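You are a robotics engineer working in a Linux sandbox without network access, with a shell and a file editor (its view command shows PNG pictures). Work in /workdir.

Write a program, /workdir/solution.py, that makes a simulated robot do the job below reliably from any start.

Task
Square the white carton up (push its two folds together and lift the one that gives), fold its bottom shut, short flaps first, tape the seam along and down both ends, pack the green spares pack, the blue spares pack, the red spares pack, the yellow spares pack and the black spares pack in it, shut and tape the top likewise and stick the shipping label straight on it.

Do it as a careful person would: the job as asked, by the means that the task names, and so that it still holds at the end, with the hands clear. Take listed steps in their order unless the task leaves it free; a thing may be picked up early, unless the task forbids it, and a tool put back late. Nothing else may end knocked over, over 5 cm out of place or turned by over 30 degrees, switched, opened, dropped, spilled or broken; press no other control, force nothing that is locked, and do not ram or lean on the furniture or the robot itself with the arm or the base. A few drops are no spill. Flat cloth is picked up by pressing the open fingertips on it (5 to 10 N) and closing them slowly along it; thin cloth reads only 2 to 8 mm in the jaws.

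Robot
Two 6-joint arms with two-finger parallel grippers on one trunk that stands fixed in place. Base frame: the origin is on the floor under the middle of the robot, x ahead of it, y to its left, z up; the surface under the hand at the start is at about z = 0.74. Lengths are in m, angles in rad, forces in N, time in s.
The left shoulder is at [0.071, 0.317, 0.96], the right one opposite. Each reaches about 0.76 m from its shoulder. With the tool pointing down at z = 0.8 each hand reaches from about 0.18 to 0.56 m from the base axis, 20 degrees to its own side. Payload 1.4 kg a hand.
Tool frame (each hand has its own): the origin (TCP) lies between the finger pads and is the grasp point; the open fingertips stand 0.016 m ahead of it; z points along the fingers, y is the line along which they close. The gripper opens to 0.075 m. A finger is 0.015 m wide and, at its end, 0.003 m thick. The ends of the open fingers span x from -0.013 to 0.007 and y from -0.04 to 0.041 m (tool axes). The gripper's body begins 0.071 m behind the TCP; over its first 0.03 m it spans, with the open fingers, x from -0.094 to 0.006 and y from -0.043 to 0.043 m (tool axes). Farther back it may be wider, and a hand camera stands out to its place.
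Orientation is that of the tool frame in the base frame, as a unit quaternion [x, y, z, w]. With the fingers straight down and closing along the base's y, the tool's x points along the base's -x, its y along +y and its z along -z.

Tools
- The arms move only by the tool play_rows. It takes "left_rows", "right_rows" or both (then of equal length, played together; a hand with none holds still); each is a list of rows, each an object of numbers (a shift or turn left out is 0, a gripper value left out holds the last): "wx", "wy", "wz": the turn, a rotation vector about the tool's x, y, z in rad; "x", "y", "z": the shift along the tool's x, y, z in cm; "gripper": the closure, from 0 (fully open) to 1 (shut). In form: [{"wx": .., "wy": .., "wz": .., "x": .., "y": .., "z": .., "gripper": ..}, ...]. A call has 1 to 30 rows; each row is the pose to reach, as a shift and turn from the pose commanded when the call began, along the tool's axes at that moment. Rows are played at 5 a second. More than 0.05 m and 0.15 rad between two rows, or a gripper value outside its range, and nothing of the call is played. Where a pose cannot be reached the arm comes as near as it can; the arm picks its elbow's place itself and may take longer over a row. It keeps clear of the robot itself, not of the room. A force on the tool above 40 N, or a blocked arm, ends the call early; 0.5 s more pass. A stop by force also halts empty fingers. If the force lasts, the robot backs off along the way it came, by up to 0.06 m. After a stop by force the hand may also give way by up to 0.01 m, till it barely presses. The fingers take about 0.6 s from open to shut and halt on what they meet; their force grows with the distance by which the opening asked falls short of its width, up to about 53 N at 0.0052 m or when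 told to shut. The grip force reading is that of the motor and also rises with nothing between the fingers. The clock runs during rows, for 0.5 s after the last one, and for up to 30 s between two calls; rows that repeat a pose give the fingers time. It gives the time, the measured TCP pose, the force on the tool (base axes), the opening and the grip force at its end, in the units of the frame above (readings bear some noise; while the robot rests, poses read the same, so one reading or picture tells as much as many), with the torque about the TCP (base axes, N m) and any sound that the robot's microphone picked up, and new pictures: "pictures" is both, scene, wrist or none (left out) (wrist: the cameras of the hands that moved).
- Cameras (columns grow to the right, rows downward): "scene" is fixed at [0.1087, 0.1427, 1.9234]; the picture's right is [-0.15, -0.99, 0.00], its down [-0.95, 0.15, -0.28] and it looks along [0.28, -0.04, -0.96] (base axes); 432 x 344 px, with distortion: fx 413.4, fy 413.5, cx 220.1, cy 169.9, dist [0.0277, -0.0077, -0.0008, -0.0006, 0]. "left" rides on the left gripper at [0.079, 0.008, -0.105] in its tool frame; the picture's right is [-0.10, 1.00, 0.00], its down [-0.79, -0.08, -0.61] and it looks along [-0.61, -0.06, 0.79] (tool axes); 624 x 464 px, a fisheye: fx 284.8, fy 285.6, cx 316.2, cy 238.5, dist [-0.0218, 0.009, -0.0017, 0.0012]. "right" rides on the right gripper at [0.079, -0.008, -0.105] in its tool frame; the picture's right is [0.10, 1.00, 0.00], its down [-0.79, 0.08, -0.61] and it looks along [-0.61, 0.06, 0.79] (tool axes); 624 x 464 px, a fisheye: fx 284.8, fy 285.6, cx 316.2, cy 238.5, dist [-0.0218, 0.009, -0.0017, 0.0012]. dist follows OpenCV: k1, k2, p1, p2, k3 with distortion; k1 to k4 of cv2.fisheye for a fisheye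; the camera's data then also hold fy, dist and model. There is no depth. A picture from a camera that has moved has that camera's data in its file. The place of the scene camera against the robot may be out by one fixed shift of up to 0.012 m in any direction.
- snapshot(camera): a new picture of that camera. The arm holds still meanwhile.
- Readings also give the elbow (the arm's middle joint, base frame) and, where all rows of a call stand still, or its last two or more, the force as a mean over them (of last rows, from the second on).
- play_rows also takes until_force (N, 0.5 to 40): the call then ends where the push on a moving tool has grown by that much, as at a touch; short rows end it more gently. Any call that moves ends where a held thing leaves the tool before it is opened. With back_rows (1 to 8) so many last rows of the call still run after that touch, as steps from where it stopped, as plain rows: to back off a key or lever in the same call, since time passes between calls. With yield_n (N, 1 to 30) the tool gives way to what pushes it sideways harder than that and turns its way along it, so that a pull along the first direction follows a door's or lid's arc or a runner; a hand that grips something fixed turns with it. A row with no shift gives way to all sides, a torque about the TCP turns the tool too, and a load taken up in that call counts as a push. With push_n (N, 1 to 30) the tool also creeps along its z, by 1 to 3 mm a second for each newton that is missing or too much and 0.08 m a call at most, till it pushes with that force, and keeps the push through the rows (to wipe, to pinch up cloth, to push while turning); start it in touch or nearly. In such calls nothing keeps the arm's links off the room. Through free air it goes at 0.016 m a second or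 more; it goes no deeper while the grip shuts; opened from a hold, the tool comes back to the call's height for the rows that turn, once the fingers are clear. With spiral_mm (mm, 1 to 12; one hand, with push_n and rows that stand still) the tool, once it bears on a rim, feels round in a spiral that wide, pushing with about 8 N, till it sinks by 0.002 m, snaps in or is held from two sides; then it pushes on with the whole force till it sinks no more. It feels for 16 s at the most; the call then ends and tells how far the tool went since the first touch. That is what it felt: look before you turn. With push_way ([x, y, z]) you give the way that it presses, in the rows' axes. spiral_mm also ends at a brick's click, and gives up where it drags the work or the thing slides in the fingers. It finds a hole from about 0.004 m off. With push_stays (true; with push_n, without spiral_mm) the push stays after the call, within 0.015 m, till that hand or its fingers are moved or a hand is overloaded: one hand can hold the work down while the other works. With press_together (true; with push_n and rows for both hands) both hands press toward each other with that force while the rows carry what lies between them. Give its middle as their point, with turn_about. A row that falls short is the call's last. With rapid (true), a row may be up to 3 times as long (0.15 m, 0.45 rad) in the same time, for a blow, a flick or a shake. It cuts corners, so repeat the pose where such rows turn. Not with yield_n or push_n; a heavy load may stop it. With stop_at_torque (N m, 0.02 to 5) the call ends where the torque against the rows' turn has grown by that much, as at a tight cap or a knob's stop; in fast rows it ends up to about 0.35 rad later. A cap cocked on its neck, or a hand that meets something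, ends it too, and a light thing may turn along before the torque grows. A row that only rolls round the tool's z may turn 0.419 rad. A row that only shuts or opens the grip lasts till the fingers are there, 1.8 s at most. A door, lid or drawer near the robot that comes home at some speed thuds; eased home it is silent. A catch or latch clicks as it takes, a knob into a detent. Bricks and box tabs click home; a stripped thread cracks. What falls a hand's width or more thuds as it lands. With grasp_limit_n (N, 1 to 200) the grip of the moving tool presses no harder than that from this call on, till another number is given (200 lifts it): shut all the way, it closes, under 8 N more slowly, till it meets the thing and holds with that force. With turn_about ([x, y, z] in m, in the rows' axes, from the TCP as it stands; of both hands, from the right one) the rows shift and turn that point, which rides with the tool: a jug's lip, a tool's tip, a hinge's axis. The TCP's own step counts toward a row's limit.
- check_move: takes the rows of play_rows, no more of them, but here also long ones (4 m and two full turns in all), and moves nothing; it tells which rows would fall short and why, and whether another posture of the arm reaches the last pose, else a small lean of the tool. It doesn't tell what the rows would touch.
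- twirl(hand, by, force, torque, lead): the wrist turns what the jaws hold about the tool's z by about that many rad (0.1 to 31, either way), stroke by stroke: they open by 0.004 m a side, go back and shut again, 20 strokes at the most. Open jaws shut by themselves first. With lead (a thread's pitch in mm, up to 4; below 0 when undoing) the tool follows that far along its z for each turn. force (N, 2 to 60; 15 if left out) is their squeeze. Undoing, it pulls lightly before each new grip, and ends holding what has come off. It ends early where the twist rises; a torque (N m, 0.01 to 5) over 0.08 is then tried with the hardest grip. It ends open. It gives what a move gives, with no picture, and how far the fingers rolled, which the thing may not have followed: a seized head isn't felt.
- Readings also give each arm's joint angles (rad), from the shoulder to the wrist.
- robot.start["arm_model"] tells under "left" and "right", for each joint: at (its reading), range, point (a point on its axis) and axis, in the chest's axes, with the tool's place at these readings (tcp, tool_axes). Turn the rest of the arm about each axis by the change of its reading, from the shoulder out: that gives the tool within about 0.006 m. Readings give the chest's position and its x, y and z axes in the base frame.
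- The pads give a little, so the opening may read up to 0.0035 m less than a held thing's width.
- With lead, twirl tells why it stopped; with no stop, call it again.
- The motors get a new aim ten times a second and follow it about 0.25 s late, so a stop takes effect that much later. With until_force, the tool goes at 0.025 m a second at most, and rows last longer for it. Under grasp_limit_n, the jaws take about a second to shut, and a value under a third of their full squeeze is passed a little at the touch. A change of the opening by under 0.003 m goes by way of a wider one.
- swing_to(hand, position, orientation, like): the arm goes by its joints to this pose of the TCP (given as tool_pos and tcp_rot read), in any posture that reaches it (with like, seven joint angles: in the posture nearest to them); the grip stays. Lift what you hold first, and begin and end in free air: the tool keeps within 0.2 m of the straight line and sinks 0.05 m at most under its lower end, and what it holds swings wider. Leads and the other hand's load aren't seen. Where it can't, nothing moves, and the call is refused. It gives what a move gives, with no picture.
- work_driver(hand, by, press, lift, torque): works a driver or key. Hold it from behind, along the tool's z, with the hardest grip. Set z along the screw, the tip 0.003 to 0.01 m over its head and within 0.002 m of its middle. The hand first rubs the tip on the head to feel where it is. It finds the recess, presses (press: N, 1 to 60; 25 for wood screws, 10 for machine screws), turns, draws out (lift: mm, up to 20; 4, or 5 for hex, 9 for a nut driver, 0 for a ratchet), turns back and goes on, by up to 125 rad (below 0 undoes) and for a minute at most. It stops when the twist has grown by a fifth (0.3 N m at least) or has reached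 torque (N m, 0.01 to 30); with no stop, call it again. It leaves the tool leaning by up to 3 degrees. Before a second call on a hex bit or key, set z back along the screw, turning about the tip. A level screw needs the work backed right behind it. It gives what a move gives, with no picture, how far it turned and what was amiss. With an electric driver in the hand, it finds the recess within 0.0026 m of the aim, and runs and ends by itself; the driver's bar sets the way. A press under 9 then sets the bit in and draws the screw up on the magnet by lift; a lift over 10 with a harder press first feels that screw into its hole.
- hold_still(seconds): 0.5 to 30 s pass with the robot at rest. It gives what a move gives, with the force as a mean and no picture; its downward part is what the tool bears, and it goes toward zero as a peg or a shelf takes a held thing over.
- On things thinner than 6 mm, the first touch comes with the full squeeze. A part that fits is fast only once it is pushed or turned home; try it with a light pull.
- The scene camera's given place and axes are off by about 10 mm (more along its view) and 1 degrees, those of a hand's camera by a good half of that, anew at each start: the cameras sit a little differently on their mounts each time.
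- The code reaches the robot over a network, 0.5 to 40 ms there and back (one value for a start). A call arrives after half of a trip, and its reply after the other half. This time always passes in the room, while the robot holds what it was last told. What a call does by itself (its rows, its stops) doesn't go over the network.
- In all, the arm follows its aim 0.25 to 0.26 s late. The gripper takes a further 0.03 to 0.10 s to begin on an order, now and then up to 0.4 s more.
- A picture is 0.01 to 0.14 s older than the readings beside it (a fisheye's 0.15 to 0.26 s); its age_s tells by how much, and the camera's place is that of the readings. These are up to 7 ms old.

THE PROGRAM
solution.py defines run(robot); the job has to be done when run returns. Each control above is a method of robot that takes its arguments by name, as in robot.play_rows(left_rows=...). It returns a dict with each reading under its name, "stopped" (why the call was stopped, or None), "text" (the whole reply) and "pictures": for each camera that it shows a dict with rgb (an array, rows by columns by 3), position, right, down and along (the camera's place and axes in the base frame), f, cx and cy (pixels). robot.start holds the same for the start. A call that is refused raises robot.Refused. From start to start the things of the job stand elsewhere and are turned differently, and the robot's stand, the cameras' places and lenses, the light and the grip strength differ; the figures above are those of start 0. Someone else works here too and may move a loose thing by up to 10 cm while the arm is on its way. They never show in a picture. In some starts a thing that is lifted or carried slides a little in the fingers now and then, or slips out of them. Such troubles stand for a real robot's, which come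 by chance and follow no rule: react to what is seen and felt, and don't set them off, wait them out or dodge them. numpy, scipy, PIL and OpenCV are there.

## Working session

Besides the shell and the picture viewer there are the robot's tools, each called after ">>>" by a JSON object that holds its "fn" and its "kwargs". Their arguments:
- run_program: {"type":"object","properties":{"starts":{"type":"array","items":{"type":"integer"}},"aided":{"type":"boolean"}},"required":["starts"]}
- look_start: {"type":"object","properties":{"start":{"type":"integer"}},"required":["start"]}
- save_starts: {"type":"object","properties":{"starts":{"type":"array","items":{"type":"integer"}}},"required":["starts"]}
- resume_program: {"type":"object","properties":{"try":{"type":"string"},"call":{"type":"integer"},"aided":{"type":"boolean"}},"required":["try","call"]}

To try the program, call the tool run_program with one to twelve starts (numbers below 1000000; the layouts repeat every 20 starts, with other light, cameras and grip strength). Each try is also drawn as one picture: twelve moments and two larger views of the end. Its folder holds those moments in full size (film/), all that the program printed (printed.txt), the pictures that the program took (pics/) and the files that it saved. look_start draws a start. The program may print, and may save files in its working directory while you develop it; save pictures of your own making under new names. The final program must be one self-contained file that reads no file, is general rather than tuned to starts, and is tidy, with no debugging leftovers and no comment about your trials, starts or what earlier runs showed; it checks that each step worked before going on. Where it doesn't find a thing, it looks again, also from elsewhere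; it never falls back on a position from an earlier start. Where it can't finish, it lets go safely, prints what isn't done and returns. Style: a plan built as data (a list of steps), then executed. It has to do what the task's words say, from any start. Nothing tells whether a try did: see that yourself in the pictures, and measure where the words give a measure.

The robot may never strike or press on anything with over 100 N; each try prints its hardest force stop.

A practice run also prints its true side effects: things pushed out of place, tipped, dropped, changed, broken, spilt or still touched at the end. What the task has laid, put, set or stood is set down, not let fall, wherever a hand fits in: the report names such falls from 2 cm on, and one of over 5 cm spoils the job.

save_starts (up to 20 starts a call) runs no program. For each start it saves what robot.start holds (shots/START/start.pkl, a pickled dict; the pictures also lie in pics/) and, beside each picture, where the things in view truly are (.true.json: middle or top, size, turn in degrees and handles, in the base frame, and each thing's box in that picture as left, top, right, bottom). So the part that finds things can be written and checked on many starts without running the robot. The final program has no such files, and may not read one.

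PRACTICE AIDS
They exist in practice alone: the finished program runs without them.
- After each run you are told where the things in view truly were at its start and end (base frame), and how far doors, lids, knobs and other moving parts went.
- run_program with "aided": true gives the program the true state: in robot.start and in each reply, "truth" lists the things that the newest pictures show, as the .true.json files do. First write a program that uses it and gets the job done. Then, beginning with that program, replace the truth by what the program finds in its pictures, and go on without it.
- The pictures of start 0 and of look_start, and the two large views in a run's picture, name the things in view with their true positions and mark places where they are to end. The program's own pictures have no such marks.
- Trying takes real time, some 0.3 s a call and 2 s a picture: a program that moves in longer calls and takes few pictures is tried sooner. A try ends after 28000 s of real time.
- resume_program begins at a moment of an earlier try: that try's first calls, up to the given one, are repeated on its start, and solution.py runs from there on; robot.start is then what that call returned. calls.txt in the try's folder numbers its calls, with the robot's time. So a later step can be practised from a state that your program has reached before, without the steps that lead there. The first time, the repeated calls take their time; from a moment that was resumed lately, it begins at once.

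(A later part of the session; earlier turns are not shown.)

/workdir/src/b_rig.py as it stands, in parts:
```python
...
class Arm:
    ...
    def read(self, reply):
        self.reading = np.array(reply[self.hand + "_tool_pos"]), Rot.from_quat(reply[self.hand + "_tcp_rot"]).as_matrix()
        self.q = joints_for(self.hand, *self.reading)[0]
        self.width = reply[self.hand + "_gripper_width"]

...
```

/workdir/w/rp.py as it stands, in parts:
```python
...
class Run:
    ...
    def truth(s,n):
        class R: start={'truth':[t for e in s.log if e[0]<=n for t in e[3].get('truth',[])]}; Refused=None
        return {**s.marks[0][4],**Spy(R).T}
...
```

```bash
cd /workdir/w; sed -n 163,180p ../src/h_poses.py; cat > t1.py <<'E'
from rp import *
r=Run('096_start65')
for e in r.log:
    if e[0] in(492,493): print(e[0],e[3]['text'][:700]); rows=e[2]['right_rows']; print([(round(x.get('x',0),1),round(x.get('y',0),1),round(x.get('z',0),1),round(x.get('gripper',0),2)) for x in rows] if e[0]==493 else '')
print(r.truth(492)['shipping label'],r.truth(492)['label feeder'],r.truth(500)['shipping label'],r.truth(500)['label feeder'])
print([n for n in r.file if 485<n<505])
for d in sorted(glob.glob('../runs/09[46]_*')):
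    try: L=open(d+'/trace.txt').read().split('\n')
    except: continue
    print(d[-11:],[l.split(' ',3)[3][:50] for l in L if 'lay_label:22' in l or 'lay_label:23' in l][:2],[l.split(' w')[-1] for l in L if 'lay_label:21' in l][-1:])
E
python t1.py; cat ../src/b_rig.py | sed -n 60,203p
```

```text
def offered_label(feeder):
    return feeder.frame.then(UP * FEEDER_TOP)


def label_holding(frame, way, tilt, slew, camera, gap=0.0):
    """The right fingertips, this far apart, with the lower one under the near end of a label that lies in this frame."""
    R = ry(rad(tilt)) @ rz(rad(slew)) @ axes(X, -Y * camera)
    return [aimed(frame, [LABEL_PINCH + along, 0, up], R, TIP + Y * camera * gap / 2, grip=closure_for(gap)) for along, up in way]


def label_pinching(frame, tilt, *hold):
    """In under the label's free end, up to it, and shut on it."""
    depth = 0.006 + 0.016 * np.tan(rad(tilt))
    gaps = np.linspace((depth + 0.012) / np.cos(rad(tilt)), 0, 6)
    return (label_holding(frame, [(-0.036, -depth), (0, -depth)], tilt, *hold, gaps[0])
            + [label_holding(frame, [(0, 0)], tilt, *hold, gap)[0] for gap in gaps])
492 clock: 1015.1
left_tool_pos: [0.2692, 0.3304, 0.9869]
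left_tcp_rot: [0.405, 0.914, -0.002, 0.017]
left_contact_force: [1.0, 0.1, -0.2]
left_torque: [0.03, -0.03, 0.04]
left_gripper_width: 0.0598
left_finger_force: 0.1
left_joint angles: [-0.002, -0.155, 0.0, 1.936, 1.33, 1.553, -0.838]
left_elbow: [0.0391, 0.3, 1.221]
right_tool_pos: [0.3333, -0.447, 0.8212]
right_tcp_rot: [0.637, 0.693, 0.156, 0.299]
right_contact_force: [0.7, -0.2, 1.7]
right_torque: [-0.01, 0.07, 0.03]
right_gripper_width: 0.0707
right_finger_force: 0.1
right_joint angles: [-0.757, 0.091, 0.0, 2.66, -0.237, 1.265, 0.831]
right_elbow: [0.092, -0.33, 1.2231]
right joints allow a turn about the tool's z of: [1.222, -3.142]
c

493 clock: 1019.7
left_tool_pos: [0.2686, 0.3303, 0.9872]
left_tcp_rot: [0.405, 0.914, -0.002, 0.017]
left_contact_force: [-0.4, 0.5, -0.4]
left_torque: [0.02, -0.02, 0.01]
left_gripper_width: 0.0598
left_finger_force: 0.1
left_joint angles: [-0.003, -0.155, 0.0, 1.936, 1.332, 1.553, -0.836]
left_elbow: [0.0391, 0.3, 1.221]
right_tool_pos: [0.3553, -0.4442, 0.8458]
right_tcp_rot: [0.629, 0.688, 0.178, 0.315]
right_contact_force: [-5.0, 0.5, 3.7]
right_torque: [0.11, 0.04, 0.03]
right_gripper_width: 0.0002
right_finger_force: 59.8
right_joint angles: [-0.716, 0.047, 0.0, 2.608, -0.192, 1.25, 0.881]
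right_elbow: [0.085, -0.321, 1.2241]
right joints allow a turn about the tool's z of: [1.047, -3.14
[(-0.3, 0.6, 0.4, 0.05), (-0.1, 1.1, 0.8, 0.05), (-0.0, 1.6, 1.1, 0.05), (0.1, 2.1, 1.5, 0.05), (0.2, 2.6, 1.8, 0.05), (0.4, 3.1, 2.2, 0.05), (0.4, 3.3, 1.6, 0.05), (0.3, 3.7, 1.1, 0.05), (0.1, 4.0, 0.6, 0.05), (0.0, 4.4, 0.2, 0.05), (-0.1, 4.7, -0.3, 0.05), (0.0, 4.4, -0.3, 0.24), (0.1, 4.0, -0.3, 0.24), (0.1, 3.6, -0.2, 0.43), (0.1, 3.2, -0.2, 0.43), (0.1, 2.8, -0.2, 0.62), (0.0, 2.5, -0.2, 0.62), (0.0, 2.1, -0.2, 0.81), (0.0, 1.7, -0.3, 0.81), (-0.0, 1.4, -0.3, 1.0), (-0.0, 1.0, -0.3, 1.0), (-0.0, 1.0, -0.3, 1.0), (-0.0, 1.0, -0.3, 1.0), (-0.0, 1.0, -0.3, 1.0)]
{'name': 'shipping label', 'centre': [0.392, -0.433, 0.815], 'size': [0.076, 0.114, 0.0], 'yaw': -80.0, 'tilt': 0, 'foot_top_z': [0.814, 0.816], 'n': 0} {'name': 'label feeder', 'centre': [0.418, -0.429, 0.777], 'size': [0.12, 0.118, 0.075], 'yaw': -80.0, 'tilt': 0, 'foot_top_z': [0.74, 0.815], 'n': 0} {'name': 'shipping label', 'centre': [0.325, -0.361, 0.889], 'size': [0.076, 0.114, 0.0], 'yaw': -22.0, 'tilt': 91, 'foot_top_z': [0.828, 0.95], 'n': 0} {'name': 'label feeder', 'centre': [0.418, -0.429, 0.777], 'size': [0.12, 0.118, 0.075], 'yaw': -80.0, 'tilt': 0, 'foot_top_z': [0.74, 0.815], 'n': 0}
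[490, 499, 504]
094_start57 [] []
094_start58 ['R e[2 1 9] F[1 0 5] w0.3 m0.43  ', 'R e[ 1 -1  0] F[-1  0 -2] w0.3 m0.45  '] ['27.6 m0.36  ']
094_start60 ['R e[ 2 -1  7] F[-1  1  6] w0.3 m0.22  ', 'R e[1 1 2] F[ 0  1 -3] w0.3 m0.18  '] ['27.8 m0.19  ']
094_start61 [] []
094_start62 ['R e[ 9 -1 12] F[ 4 -4  9] w0.3 m0.59  ', 'R e[0 0 0] F[-1  1 -1] w0.3 m0.46  '] ['70.8 m0.57  ']
094_start63 ['R e[ 2 -2  9] F[5 0 3] w0.3 m0.41  ', 'R e[1 1 3] F[-1  1 -2] w0.3 m0.41  '] ['35.8 m0.41  ']
094_start64 ['R e[4 1 8] F[-2  0  6] w0.2 m0.52  ', 'R e[1 0 0] F[-1 -1 -3] w0.2 m0.55  '] ['27.7 m0.49  ']
094_start65 [] []
094_start66 ['R e[ 0 -2  5] F[0 1 4] w0.3 m0.20  ', 'R e[0 0 2] F[ 1  1 -3] w0.3 m0.15  '] ['27.9 m0.16  ']
094_start67 [] []
096_start57 ['R e[2 1 7] F[ 0 -1  3] w0.3 m0.31  ', 'R e[0 1 1] F[ 0  0 -3] w0.3 m0.28  '] ['27.7 m0.29  ']
096_start61 [] []
096_start65 ['R e[0 0 0] F[-5  0  4] w0.2 m0.44  stopped in row '] ['70.7 m0.40  ']
096_start67 ['R e[3 0 6] F[0 1 4] w0.3 m0.61  ', 'R e[ 0 -1  1] F[ 0 -1 -2] w0.3 m0.63  '] ['27.7 m0.55  ']
096_start68 ['R e[2 0 6] F[ 1 -1  4] w0.3 m0.46  ', 'R e[ 0 -1  0] F[ 0  0 -3] w0.3 m0.62  '] ['27.6 m0.38  ']
096_start69 ['R e[7 2 9] F[0 1 4] w0.3 m0.28  ', 'R e[1 0 2] F[ 1 -2 -2] w0.3 m0.31  '] ['47.6 m0.21  ']
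096_start70 ['R e[ 8 -1 13] F[ 0 -1  6] w0.4 m0.27  ', 'R e[ 2 -1  1] F[ 0  0 -2] w0.4 m0.35  '] ['35.7 m0.17  ']
096_start71 ['R e[2 1 7] F[-2  1  4] w0.4 m0.60  ', 'R e[1 0 2] F[ 0  0 -3] w0.4 m0.69  '] ['27.7 m0.56  ']
096_start72 ['R e[1 1 6] F[-3  1  5] w0.2 m0.45  ', 'R e[1 0 2] F[ 1  0 -3] w0.2 m0.44  '] ['27.7 m0.44  ']
096_start73 ['R e[1 0 6] F[2 0 4] w0.2 m0.59  ', 'R e[0 0 1] F[ 0  0 -2] w0.2 m0.50  '] ['27.7 m0.52  ']
096_start75 ['R e[0 1 3] F[-2  0  3] w0.2 m0.17  ', 'R e[0 2 1] F[ 0  1 -3] w0.2 m0.13  '] ['27.9 m0.14  ']
        errors = self.errors if errors is None else errors
        P, R = arm_points(self.hand, (self.q if q is None else q) + errors[:6])
        return P[4] + errors[6:9], R

    def camera(self, q, errors=None):
        errors = self.errors if errors is None else errors
        p, R = self.pose(q, errors)
        return p + R @ (self.eye[0] + errors[9:12]), R @ self.eye[1] @ turned(errors[12:])

    def where(self, point=TIP):
        p, R = self.pose()
        return p + R @ point

    def motors(self, goal):
        """Motor angles for a goal, and their least margin to a limit."""
        q, spare = joints_for(self.hand, goal.p - self.errors[6:9], goal.R)
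        q = q - self.errors[:6]
        return q, min(np.min(q - Q_LOW), np.min(Q_HIGH - q), spare)

    def margin(self, goal):
        return self.motors(goal)[1]

    def strain(self, q, goal):
        """How far the joints give under the load and a goal's push."""
        torque = joint_torques(self.hand, q + self.errors[:6], goal.point, goal.push)
        if self.load:
            torque = torque + joint_torques(self.hand, q + self.errors[:6], self.load[1], UP * self.load[0])
        return torque / STIFFNESS

    def order(self, goal):
        """The pose to ask for, so that the soft joints come to rest at the goal."""
        q, margin = self.motors(goal)
        if margin < -0.06:
            raise Trouble(f"the {self.hand} hand does not reach {goal.spot.round(3)}")
        self.drag = np.clip(self.drag + 3 * (q - self.aim), -STICTION, STICTION)
        self.aim = q
        P, R = arm_points(self.hand, np.clip(q + self.strain(q, goal) + self.drag, Q_LOW - 0.01, Q_HIGH + 0.01))
        return P[4], R


def subdivided(start, steps):
    """These steps (a pose for each arm), with more in between where one is too long for a row."""
    rows = []
    for before, now in zip([start] + steps, steps):
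        n = int(1 + max(max(np.linalg.norm(now[arm].p - before[arm].p) / 0.049, np.linalg.norm(rotvec(before[arm].R.T @ now[arm].R)) / 0.147) for arm in now))
        rows += [{arm: before[arm].toward(now[arm], (i + 1) / n) for arm in now} for i in range(n)]
    return rows


class Rig:
    """Both arms, moved by goals in the base frame."""

    def __init__(self, robot):
        self.robot, self.last, self.settled = robot, robot.start, True
        self.left, self.right = self.arms = [Arm(hand, robot.start) for hand in SIDE]

    def other(self, arm):
        return self.right if arm is self.left else self.left

    def note(self, reply):
        """Take in a reply; gives the row at which card merely slid out from between the fingers, which is no trouble."""
        self.last, self.settled = reply, False
        why = reply["stopped"] or "".join(re.findall(r"the arm would meet [^;]*", reply["text"])[:1])
        for arm in self.arms:
            arm.read(reply)
            arm.astray |= bool(why) or f"{arm.hand} hand out of reach" in reply["text"]
        slip = re.search(r"(\d*) \((\w+) hand\): the held thing left", why)
        if slip and not getattr(self, slip[2]).load:
            return max(int(slip[1] or 1), 1)
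        if why:
            for arm in self.arms:
                arm.told, arm.aim, arm.goal = None, arm.q, Goal(*arm.pose())
            raise Trouble("the move was stopped: " + why)

    def regain(self, arms):
        """Rows start from the pose last commanded: where that is not known, command the one last told outright, or else the present one."""
        for arm in self.arms[::-1] * 4:
            if arm.astray and (arm.told or arm in arms):
                poses = [arm.told] * bool(arm.told) + [(arm.reading[0] + UP * 0.002, arm.reading[1])]
                arm.told, arm.astray = arm.reading, False
                for p, R in poses:
                    with suppress(self.robot.Refused):
                        self.note(self.robot.swing_to(hand=arm.hand, position=p.tolist(), orientation=Rot.from_matrix(R).as_quat().tolist()))
                        arm.told = p, R
                        break

    def between(self, arm, a, b, share, by_joints):
        goal = a.toward(b, share)
        if by_joints and share < 1:
            qa, qb = arm.motors(a)[0], arm.motors(b)[0]
            p, R = arm.pose(qa + share * (qb - qa))
            goal = Goal(p + R @ goal.point, R, goal.point, goal.push, goal.grip)
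        return goal

    def move(self, goals, speed=0.15, spin=0.65, by_joints=False, rest=0, **options):
        """Take each arm through its goals, all arms in step."""
        goals = {arm: [arm.goal] + (g if isinstance(g, list) else [g]) for arm, g in goals.items()}
        paths = {arm: [] for arm in goals}
        for k in range(1, max(map(len, goals.values()))):
            legs = {arm: (g[min(k - 1, len(g) - 1)], g[min(k, len(g) - 1)]) for arm, g in goals.items()}
            seconds = 0.2
            for arm, leg in legs.items():
                probe = [self.between(arm, *leg, share, by_joints) for share in np.linspace(0, 1, 7 if by_joints else 2)]
                for a, b in zip(probe, probe[1:]):
                    seconds = max(seconds, (len(probe) - 1) * max(np.linalg.norm(b.p - a.p) / speed, np.linalg.norm(rotvec(a.R.T @ b.R)) / spin))
            n = int(np.ceil(5 * seconds - 1e-6))
            for arm, leg in legs.items():
                paths[arm] += [self.between(arm, *leg, (i + 1) / n, by_joints) for i in range(n)]
        self.play({arm: path + path[-1:] * rest for arm, path in paths.items()}, **options)

    def play(self, paths, **options):
        """Play goals as rows."""
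        self.regain(paths)
        steps = [{arm: Goal(*arm.order(goal), grip=goal.grip) for arm, goal in zip(paths, goals)} for goals in zip(*paths.values())]
        steps = subdivided({arm: Goal(*arm.told) for arm in paths}, steps)
        while steps:
            rows = {arm.hand + "_rows": [] for arm in paths}
            count = 0
            for step in steps[:30]:
                turns = {arm: rotvec(arm.told[1].T @ step[arm].R) for arm in paths}
                if max(map(np.linalg.norm, turns.values())) > 2.6:
                    break
                count += 1
                for arm, goal in step.items():
                    values = [*(100 * arm.told[1].T @ (goal.p - arm.told[0])), *turns[arm]] + [goal.grip] * (goal.grip is not None)
                    rows[arm.hand + "_rows"].append(dict(zip(("x", "y", "z", "wx", "wy", "wz", "gripper"), map(float, values))))
            count = self.note(self.robot.play_rows(**rows, **options)) or count
            for arm, goal in steps[count - 1].items():
                arm.told = goal.p, goal.R
            self.regain(paths)
            steps = subdivided({arm: Goal(*arm.told) for arm in paths}, steps[count:])
        for arm, path in paths.items():
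            arm.goal = path[-1].but()

    def wait(self, seconds):
        self.note(self.robot.hold_still(seconds=seconds))
        self.settled = True

    def settle(self):
        if not self.settled:
            self.wait(0.5)

    def grip(self, closure, *arms, **options):
        self.play({arm: [arm.goal.but(grip=closure)] for arm in arms}, **options)
```

```bash
cd /workdir/w; cat ../src/j_job.py ../src/n_run.py
```

```text
from g_eyes import *
from i_layout import *

HOVER, LIFT = 0.075, 0.035


class Job:
    """What the steps work with: the arms, the eyes, what is known of the table, and picking and placing."""

    def __init__(self, robot):
        self.rig, self.things = Rig(robot), {}
        self.left, self.right = self.arms = self.rig.arms
        self.planner = Planner(self.rig, self.things)
        self.eyes, self.layout = Eyes(self.planner), Layout(self.planner)
        self.held, self.fallen, self.stowed = {}, {}, []
        self.first_views, self.gun_home = [], None
        self.retrying, self.overbend, self.tape_aside = False, 129, 0

    @property
    def carton(self):
        return self.things["carton"]

    def move(self, goals, **pace):
        self.rig.move(goals, **pace)

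    def go(self, goals, **scene):
        self.planner.go(goals, **scene)

    def rest(self, *arms):
        """Take arms to their own sides, a single one farther out if the other is in the way."""
        goals = {arm: at_rest(arm) for arm in arms if not np.allclose(arm.goal.p, at_rest(arm).p)}
        if len(goals) == 1:
            arm, = goals
            goals[arm] = at_rest(arm, *self.planner.best(arm, zip((0, 0.1, 0.2)), lambda out: [at_rest(arm, out)], enough=0.02)[1])
        if goals:
            self.go(goals)

    def reached(self, within, *arms):
        return all(np.linalg.norm(arm.where(arm.goal.point) - arm.goal.spot) < within for arm in arms)

    def check_reached(self, what, within, *arms):
        if not self.reached(within, *arms):
            raise Trouble(what)

    def check_down(self, what, within, arm):
        if (arm.where(arm.goal.point) - arm.goal.spot)[2] > within:
            raise Trouble(what)

    def check_grip(self, arm, name, width):
        if abs(arm.width + 0.001 - width) > 0.005:
            raise Trouble(f"the {name} is not in the {arm.hand} hand")

    def usable(self, arm, name, frame, grasps, room=0.008, **more):
        """The grasps in which the hand can take or leave a thing at a place, with any more things about."""
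        thing = self.things[name]
        others = {other: self.things[other] for other in self.things if other != name}
        gap = self.planner.gauge(arm, [name], {**others, **more}, (), width=min(thing.width + 0.024, JAWS))
        return (grasp for grasp in grasps if self.planner.rate(arm, [holding(frame, grasp, up) for up in np.linspace(0, HOVER, 4)], gap, room) > room)

    def take(self, arm, name, grasp):
        thing = self.things[name]
        self.go({arm: holding(thing.frame, grasp, HOVER, closure_for(thing.width + 0.024))})
        self.eyes.confirm(arm, name)
        self.move({arm: [holding(thing.frame, grasp, up) for up in (LIFT, 0)]}, speed=0.08)
        self.check_down(f"the {arm.hand} hand has not got down round the {name}", 0.009, arm)
        self.rig.grip(1, arm)
        self.check_grip(arm, name, thing.width)
        self.held[arm] = name, self.things.pop(name), grasp
        arm.load, arm.burden = (thing.weight, grasp.local(thing.centre)), grasp.inverse().balls(thing.balls())
        self.move({arm: holding(thing.frame, grasp, LIFT)}, speed=0.08)
        self.check_grip(arm, name, thing.width)

    def part_with(self, arm, frame):
        name, thing, _ = self.held.pop(arm)
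        self.things[name], thing.frame = thing, frame
        arm.load, arm.burden = None, NOTHING

    def put(self, arm, frame=None):
        """Set down what the hand holds, at a place or where it was taken."""
        _, thing, grasp = self.held[arm]
        frame = frame or thing.frame
        self.go({arm: holding(frame, grasp, LIFT)}, speed=0.16)
        self.move({arm: holding(frame, grasp)}, speed=0.05)
        self.part_with(arm, frame)
        self.rig.grip(closure_for(thing.width + 0.024), arm)
        self.move({arm: holding(frame, grasp, HOVER)}, speed=0.1)

    def carry(self, arm, name, places, grasps):
        """Carry a thing to the first of these places that can be reached with it; tells whether there is one."""
        grasps = list(self.usable(arm, name, self.things[name].frame, grasps))
        for frame in places if grasps else ():
            for grasp in self.usable(arm, name, frame, grasps):
                self.rest(self.rig.other(arm))
                self.take(arm, name, grasp)
                self.put(arm, frame)
                return True
        return False

    def way_out(self, arm):
        ways = [UP * 0.04 * up - arm.goal.R[:, 2] * 0.04 * back + Y * 0.04 * arm.side * out for up, back, out in product((1, 0), repeat=3)]
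        return arm.goal.but(*self.planner.best(arm, zip(ways), lambda way: [arm.goal.but(way)])[1])

    def let_go(self):
        """Back off whatever the hands touch, set down what they hold and go to rest."""
        for arm in self.arms:
            if arm in self.held and abs(arm.width - self.held[arm][1].width) > 0.006:
                (name, _, grasp), (p, R) = self.held[arm], arm.pose()
                fallen = Frame(p, R @ grasp.R.T).then(-grasp.p)
                self.part_with(arm, standing(*fallen.p[:2], fallen.yaw))
                self.fallen[name] = arm
            if arm not in self.held:
                arm.burden = NOTHING
        touching = [arm for arm in self.arms if arm not in self.held and self.planner.gauge(arm)(arm.q) < 0.01]
        if touching:
            self.move({arm: Goal(*arm.pose(), grip=closure_for(arm.width + 0.008)) for arm in touching}, rest=2)
            self.move({arm: self.way_out(arm) for arm in touching}, speed=0.05)
        for arm in list(self.held):
            self.rest(self.rig.other(arm))
            self.put(arm)
        self.rest(*self.arms)
from m_label import *

PLAN = [
    ("find the carton", calibrate),
    ("find the other things", survey),
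    ("lay the tape gun ready", ready_gun),
    ("move the packs out of the way", make_room),
    ("square the carton up", square_up),
    ("turn the carton bottom up", tip_over, "on flaps", "turn"),
    ("move the carton to where its bottom is shut", shift, "bottom"),
    ("fold the short bottom flaps", fold_short_flaps, "bottom", 132),
    ("fold the long bottom flaps", fold_long_flaps, "bottom"),
    ("tape the bottom", tape_seam, "bottom"),
    ("lay the carton on its side", tip_over, "on side", "pack"),
    ("stand the carton on its bottom", tip_over, "upright", "pack"),
    *[(f"pack the {colour} spares pack", stow, colour) for colour in PACKS],
    ("move the carton to where its top is shut", shift, "top"),
    ("fold the short top flaps", fold_short_flaps, "top", 124),
    ("fold the long top flaps", fold_long_flaps, "top"),
    ("tape the top", tape_seam, "top"),
    ("move the carton to where it is labelled", slide, "label"),
    ("lay the shipping label on the carton", lay_label),
    ("press the shipping label down", press_label),
    ("put the tape gun back", return_gun),
    ("take the hands clear", Job.let_go),
]
ATTEMPTS = 8


def attempt(job, action, *arguments):
    """Tells whether an action went through."""
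    try:
        action(job, *arguments)
    except (Trouble, job.rig.robot.Refused) as trouble:
        print(f"Trouble: {trouble}.")
        return False
    return True


def run(robot):
    job = Job(robot)
    for number, (what, *step) in enumerate(PLAN):
        for tries in range(ATTEMPTS):
            job.retrying = tries > 0
            if attempt(job, *step):
                break
            attempt(job, recover)
        else:
            print("Not done: " + "; ".join(what for what, *_ in PLAN[number:]) + ".")
            return
    print("The carton is packed, taped and labelled.")
```

```bash
cd /workdir/w; sed -n 75,330p ../src/l_carton.py
```

```text
    pry_open(job)
    first = find_tube(job) - 3
    if first < 10:
        raise Trouble("the carton has fallen flat again")
    frame = job.carton.frame
    styles = [job.layout.style(knack, Carton(frame)) for knack in (BACK, LIFT_FOLD)]
    job.go({left: backing(frame, first, 0.008, 0.05, styles[0], grip=1), right: bending(frame, first, 0.03, 0.03, styles[1], grip=0.4)})
    level = back_up(job, styles[0], bending(frame, first, 0, 0, styles[1]))
    job.rig.grip(0.72, right)
    squeeze(job, bending, frame, level, styles, [(slant, 5) for slant in np.linspace(first, max(first, 65), 4)])
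    frame = job.layout.stations["square"].frame
    job.things["carton"] = Carton(frame, "tube", 100)
    squeeze(job, bending, frame, level, [(0, 0)] * 2, [(80, 4), (95, 4)])
    job.move({right: bending(frame, 100, push=[0, 2, -8])}, speed=0.04)
    job.check_reached("the lifted fold is not between the right fingers", 0.009, right)
    job.move({left: backing(frame, 95, 0.04, 0.04)})
    job.rest(left)
    job.move({right: [bending(frame, slant, push=[0, 2, -8]) for slant in (115, job.overbend)]}, speed=0.06)
    job.rig.wait(CREASE_TIME + 1)
    way = [bending(frame, slant, 0.015, 0.02) for slant in np.linspace(job.overbend + 5, 65, 7)]
    job.move({right: way + [bending(frame, 65, 0.06, 0.04)]}, speed=0.04)
    lack = 90 - find_tube(job)
    job.overbend = min(job.overbend + lack, 142)
    if not -12 < lack < 7:
        raise Trouble("the carton does not stay square")


def clamp(job, slope):
    middle = job.carton.middle
    job.go({arm: clamping(arm, middle, slope, 0.03, grip=0.2) for arm in job.arms})
    job.eyes.confirm_carton(*job.arms)
    job.move({arm: [clamping(arm, middle, slope, 0, force) for force in (0, CLAMP)] for arm in job.arms}, speed=0.04)


def unclamp(job, carton, slope):
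    job.things["carton"] = carton
    job.move({arm: [clamping(arm, carton.middle, slope, 0, CLAMP), clamping(arm, carton.middle, slope, 0.03)] for arm in job.arms}, speed=0.04)


def locate(job, *others):
    """Find the carton as it should be or as one of the others; till its bottom is taped it may be out of square."""
    carton = job.carton
    if carton.stance == "on flaps" and len(carton.raised()) == 4:
        others += tuple(carton.but(slant=90 + skew, frame=carton.frame.then(R=rz(-rad(skew)))) for skew in (5, -5, 10, -10, 16, -16))
    return job.eyes.find_carton(others=others)


def tip_over(job, stance, station):
    """Lift the carton between both hands and give it a quarter turn forward."""
    start, end = job.carton, Carton(job.layout.stations[station].frame, stance)
    if job.retrying:
        locate(job, end)
        start = job.carton
    if start.stance == stance:
        return
    corners = start.middle.local(start.frame(start.solids[0]))
    clamp(job, TURN_FROM)
    way = []
    for share in np.linspace(0, 1, 7):
        height = 0.012 - (corners @ ry(share * np.pi / 2)[2]).min()
        way.append((start.frame.toward(end.frame, share).then(UP * height), TURN_FROM + share * (TURN_TO - TURN_FROM)))
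    job.move({arm: [clamping(arm, middle, slope, 0, CLAMP) for middle, slope in way] for arm in job.arms}, speed=0.1, spin=0.45)
    unclamp(job, end, TURN_TO)
    locate(job, start.but(frame=end.frame))
    if job.carton.stance != stance:
        raise Trouble("the carton has not turned over")


def stands_at(job, station, within):
    return job.carton.off(job.layout.stations[station]) < within


def slide(job, station):
    """Slide the carton to another place between both hands."""
    if job.retrying:
        locate(job)
    clamp(job, SLIDING)
    start, end = job.carton, job.carton.but(frame=job.layout.stations[station].frame)
    drag = 1.5 * unit(end.frame.p - start.frame.p)
    job.move({arm: [clamping(arm, carton.middle, SLIDING).but(push=drag - carton.frame.R[:, 1] * arm.side * 2 * CLAMP) for carton in (start, end)]
              for arm in job.arms}, speed=0.05, rest=2)
    unclamp(job, end, SLIDING)
    locate(job)
    if not stands_at(job, station, 0.025):
        raise Trouble("the carton has not got to its place")


def shift(job, station):
    """Carry the open carton by its short flaps to another place, which also sets it square."""
    if job.retrying:
        locate(job)
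    start = job.carton
    end = start.but(frame=job.layout.stations[station].frame, slant=90)
    job.go({arm: hoisting(arm, start, 0.055, grip=0.35) for arm in job.arms})
    job.eyes.confirm_carton(*job.arms)
    job.move({arm: hoisting(arm, start) for arm in job.arms}, speed=0.08)
    job.rig.grip(1, *job.arms)
    if min(arm.width for arm in job.arms) < 0.001:
        raise Trouble("a short flap is not between the fingers")
    job.things["carton"] = end
    job.move({arm: [hoisting(arm, carton, 0.01, push=UP) for carton in (start, end)] + [hoisting(arm, end)] for arm in job.arms}, speed=0.06)
    job.rig.grip(0.6, *job.arms)
    job.move({arm: hoisting(arm, end, 0.055) for arm in job.arms}, speed=0.1)
    locate(job)
    if abs(job.carton.slant - 90) > 6 or not stands_at(job, station, 0.02):
        raise Trouble("the carton does not stand square at its place")


def fetch_back(job, station):
    """On a second try, look for the carton anew and bring it back if it has strayed."""
    if job.retrying:
        locate(job)
        if not stands_at(job, station, 0.02):
            (shift if len(job.carton.raised()) == 4 else slide)(job, station)


def fold_short_flaps(job, station, bend):
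    """Bend both short flaps in past level, so that they spring back to about level."""
    fetch_back(job, station)
    top = job.carton.top
    job.go({arm: folding(arm, top, 0, 0.035, grip=1) for arm in job.arms})
    job.eyes.confirm_carton(*job.arms)
    job.move({arm: [folding(arm, top, 0, 0.015)] + [folding(arm, top, angle, 0, 2) for angle in (*range(15, 121, 15), bend)] for arm in job.arms}, speed=0.04)
    job.carton.flaps.update(left=SPRING * bend, right=SPRING * bend)
    gave = job.reached(0.015, *job.arms)
    job.rig.wait(CREASE_TIME if gave else 0.5)
    job.move({arm: [folding(arm, top, angle) for angle in range(115, 39, -15)] + [folding(arm, top, 35, 0.035)] for arm in job.arms}, speed=0.04)
    if not gave:
        raise Trouble("the short flaps do not give")
    locate(job)


def fold_long_flap(job, flap):
    """Bend a long flap in with the left hand and crease it with the right, which first holds the short flaps down."""
    left, right = job.arms
    carton, top = job.carton, job.carton.top
    style, rests_at = job.layout.style(PINCH[flap]), carton.flaps[flap]
    pinch = lambda *where, **more: pinching(left, top, flap, style, *where, **more)
    if flap == "far":
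        job.go({right: sinking(right, top, 0.11, -0.01, grip=0.67), left: pinch(rests_at, 0.07, grip=0.3)})
        job.eyes.confirm_carton(*job.arms)
        job.move({right: [sinking(right, top, 0.05, -0.01), sinking(right, top, 0.04), sinking(right, top, force=2)]}, speed=0.06)
    else:
        job.go({left: pinch(rests_at, 0.07, grip=0.3)})
    job.move({left: pinch(rests_at)}, speed=0.08)
    job.rig.grip(1, left)
    if left.width < 0.001:
        carton.flaps[flap] = 25 - min(rests_at, 25)
        raise Trouble(f"the {flap} flap is not in the left hand")
    job.move({left: [pinch(angle) for angle in np.linspace(rests_at, 52, 4)[1:]]}, speed=0.05)
    carton.flaps[flap] = 25
    if flap == "far":
        job.move({right: sinking(right, top, 0.085)}, speed=0.08)
        job.move({right: creasing(right, top, flap, 80, 0.05, grip=1), left: pinch(58, push=-2 * UP)}, by_joints=True, speed=0.1)
    elif right.goal.push.any():
        job.move({right: creasing(right, top, "far", 90, 0.065)}, speed=0.08)
    else:
        job.go({right: creasing(right, top, "far", 90, 0.065, grip=1)})
    job.move({right: creasing(right, top, flap, 80, 0.045), left: pinch(81, push=-2 * UP)}, speed=0.08)
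    job.move({right: [creasing(right, top, flap, 80, 0.005), creasing(right, top, flap, 80, 0, 6)]}, speed=0.06)
    job.move({left: pinch(80, 0, 0.003, grip=0.85)}, rest=2)
    job.move({left: pinch(80, 0.05, 0.003)}, speed=0.08)
    job.move({right: creasing(right, top, flap, 90, 0, 12)}, speed=0.05)
    job.check_down(f"the {flap} flap does not lie flat", 0.01, right)
    carton.flaps[flap] = SPRUNG


def hold_seam(job):
    """Press both creased long flaps shut with the left hand."""
    left, right = job.arms
    top = job.carton.top
    job.go({left: straddling(left, top, 0.065, grip=0)})
    job.move({left: [straddling(left, top, up, force) for up, force in ((0.035, 0), (0.02, 7), (0, 12))]}, speed=0.04)
    job.move({left: straddling(left, top, 0, 22), right: right.goal.but(UP * 0.04, push=np.zeros(3))}, speed=0.05)
    job.check_down("the long flaps do not stay shut", 0.005, left)
    job.carton.flaps = dict.fromkeys(FLAP_WAYS, 90)


def fold_long_flaps(job, station):
    """Fold and crease the long flaps, and leave the left hand holding them shut."""
    fetch_back(job, station)
    for flap in PINCH:
        if job.carton.flaps[flap] < SPRUNG:
            fold_long_flap(job, flap)
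    hold_seam(job)


def stand_by(job, style, gun_goals):
    """Take the left hand out of the tape gun's way."""
    swept = np.vstack([job.planner.posed(job.right, goal) for goal in gun_goals])
    waiting = lambda *spot: [dabbing(job.left, np.array(spot), style, grip=1)]
    spot = job.planner.choose(job.left, "wait", product((0.4, 0.33, 0.26), (0.35, 0.45, 0.55), (1.0, 0.94)), waiting, partner=swept)
    job.go({job.left: waiting(*spot)[0]})


def roll(job, way, **pace):
    """Run the gun along a way, while the left hand bears against its push."""
    goals, brace = taping(job.carton, way, job.tape_aside), job.left.goal
    job.move({job.right: goals, job.left: [brace.but(push=brace.push * UP - 0.6 * goal.push * [1, 1, 0]) for goal in goals]}, **pace)


def in_gun_reach(job):
    return min(map(job.right.margin, taping(job.carton, TAPE_START + TAPE_UP + TAPE_DOWN + TAPE_CUT))) > -0.04


def is_taped(job):
    """Look, if need be also from farther round its ends, whether the carton's seam is taped."""
    eyes = job.eyes
    return eyes.taped(locate(job)) > TAPED or eyes.taped(eyes.look(job.arms, job.carton.top.p, 0.3, 45, 50, HALF_LENGTH)) > TAPED


def tape_seam(job, station):
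    """Run the tape gun up the right end, along the seam and down the left end, while the left hand holds the carton."""
    left, right = job.arms
    if job.retrying:
        job.carton.flaps.update(far=SPRUNG, near=SPRUNG)
        if is_taped(job):
            job.carton.flaps.update(far=90, near=90)
            return
        fetch_back(job, station)
        if not in_gun_reach(job):
            slide(job, station)
        ready_gun(job)
        hold_seam(job)
    else:
        job.tape_aside = 0
    job.eyes.find_carton([right])
    carton, top = job.carton, job.carton.top
    if not in_gun_reach(job):
        raise Trouble("the carton has crept out of the tape gun's reach")
    along, *style = job.layout.style(ANCHOR)
    over, *anchor = anchoring(left, carton, along, *style)
    job.take(right, "gun", TAPING_GRASPS[carton.stance])
    job.go({right: taping(carton, TAPE_START)[0]}, speed=0.16, rest=2)
    roll(job, TAPE_STICK, speed=0.04, rest=3)
    roll(job, TAPE_UP, speed=0.03)
    if not job.reached(0.03, right):
        roll(job, TAPE_UP[3:4], speed=0.08)
        raise Trouble("the tape gun does not roll along the seam")
    job.move({left: [straddling(left, top, 0.03), straddling(left, top, 0.04, out=0.14)]}, speed=0.08)
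    stand_by(job, style, taping(carton, [(0.08, 0.014, lean, 0, 0) for lean in range(30, -61, -15)]))
    job.move({right: taping(carton, TAPE_ON, job.tape_aside)}, speed=0.05)
    job.go({left: over})
    job.move({left: anchor}, speed=0.04)
    roll(job, TAPE_DOWN + TAPE_EASE, speed=0.02)
    job.move({left: over}, speed=0.04)
    stand_by(job, style, taping(carton, TAPE_EASE + TAPE_CUT))
    job.move({right: taping(carton, TAPE_CUT)}, speed=0.05)
    job.put(right)
    if not is_taped(job):
        job.tape_aside = -job.tape_aside or 0.008
        raise Trouble("the tape does not cover the seam and both ends")
```

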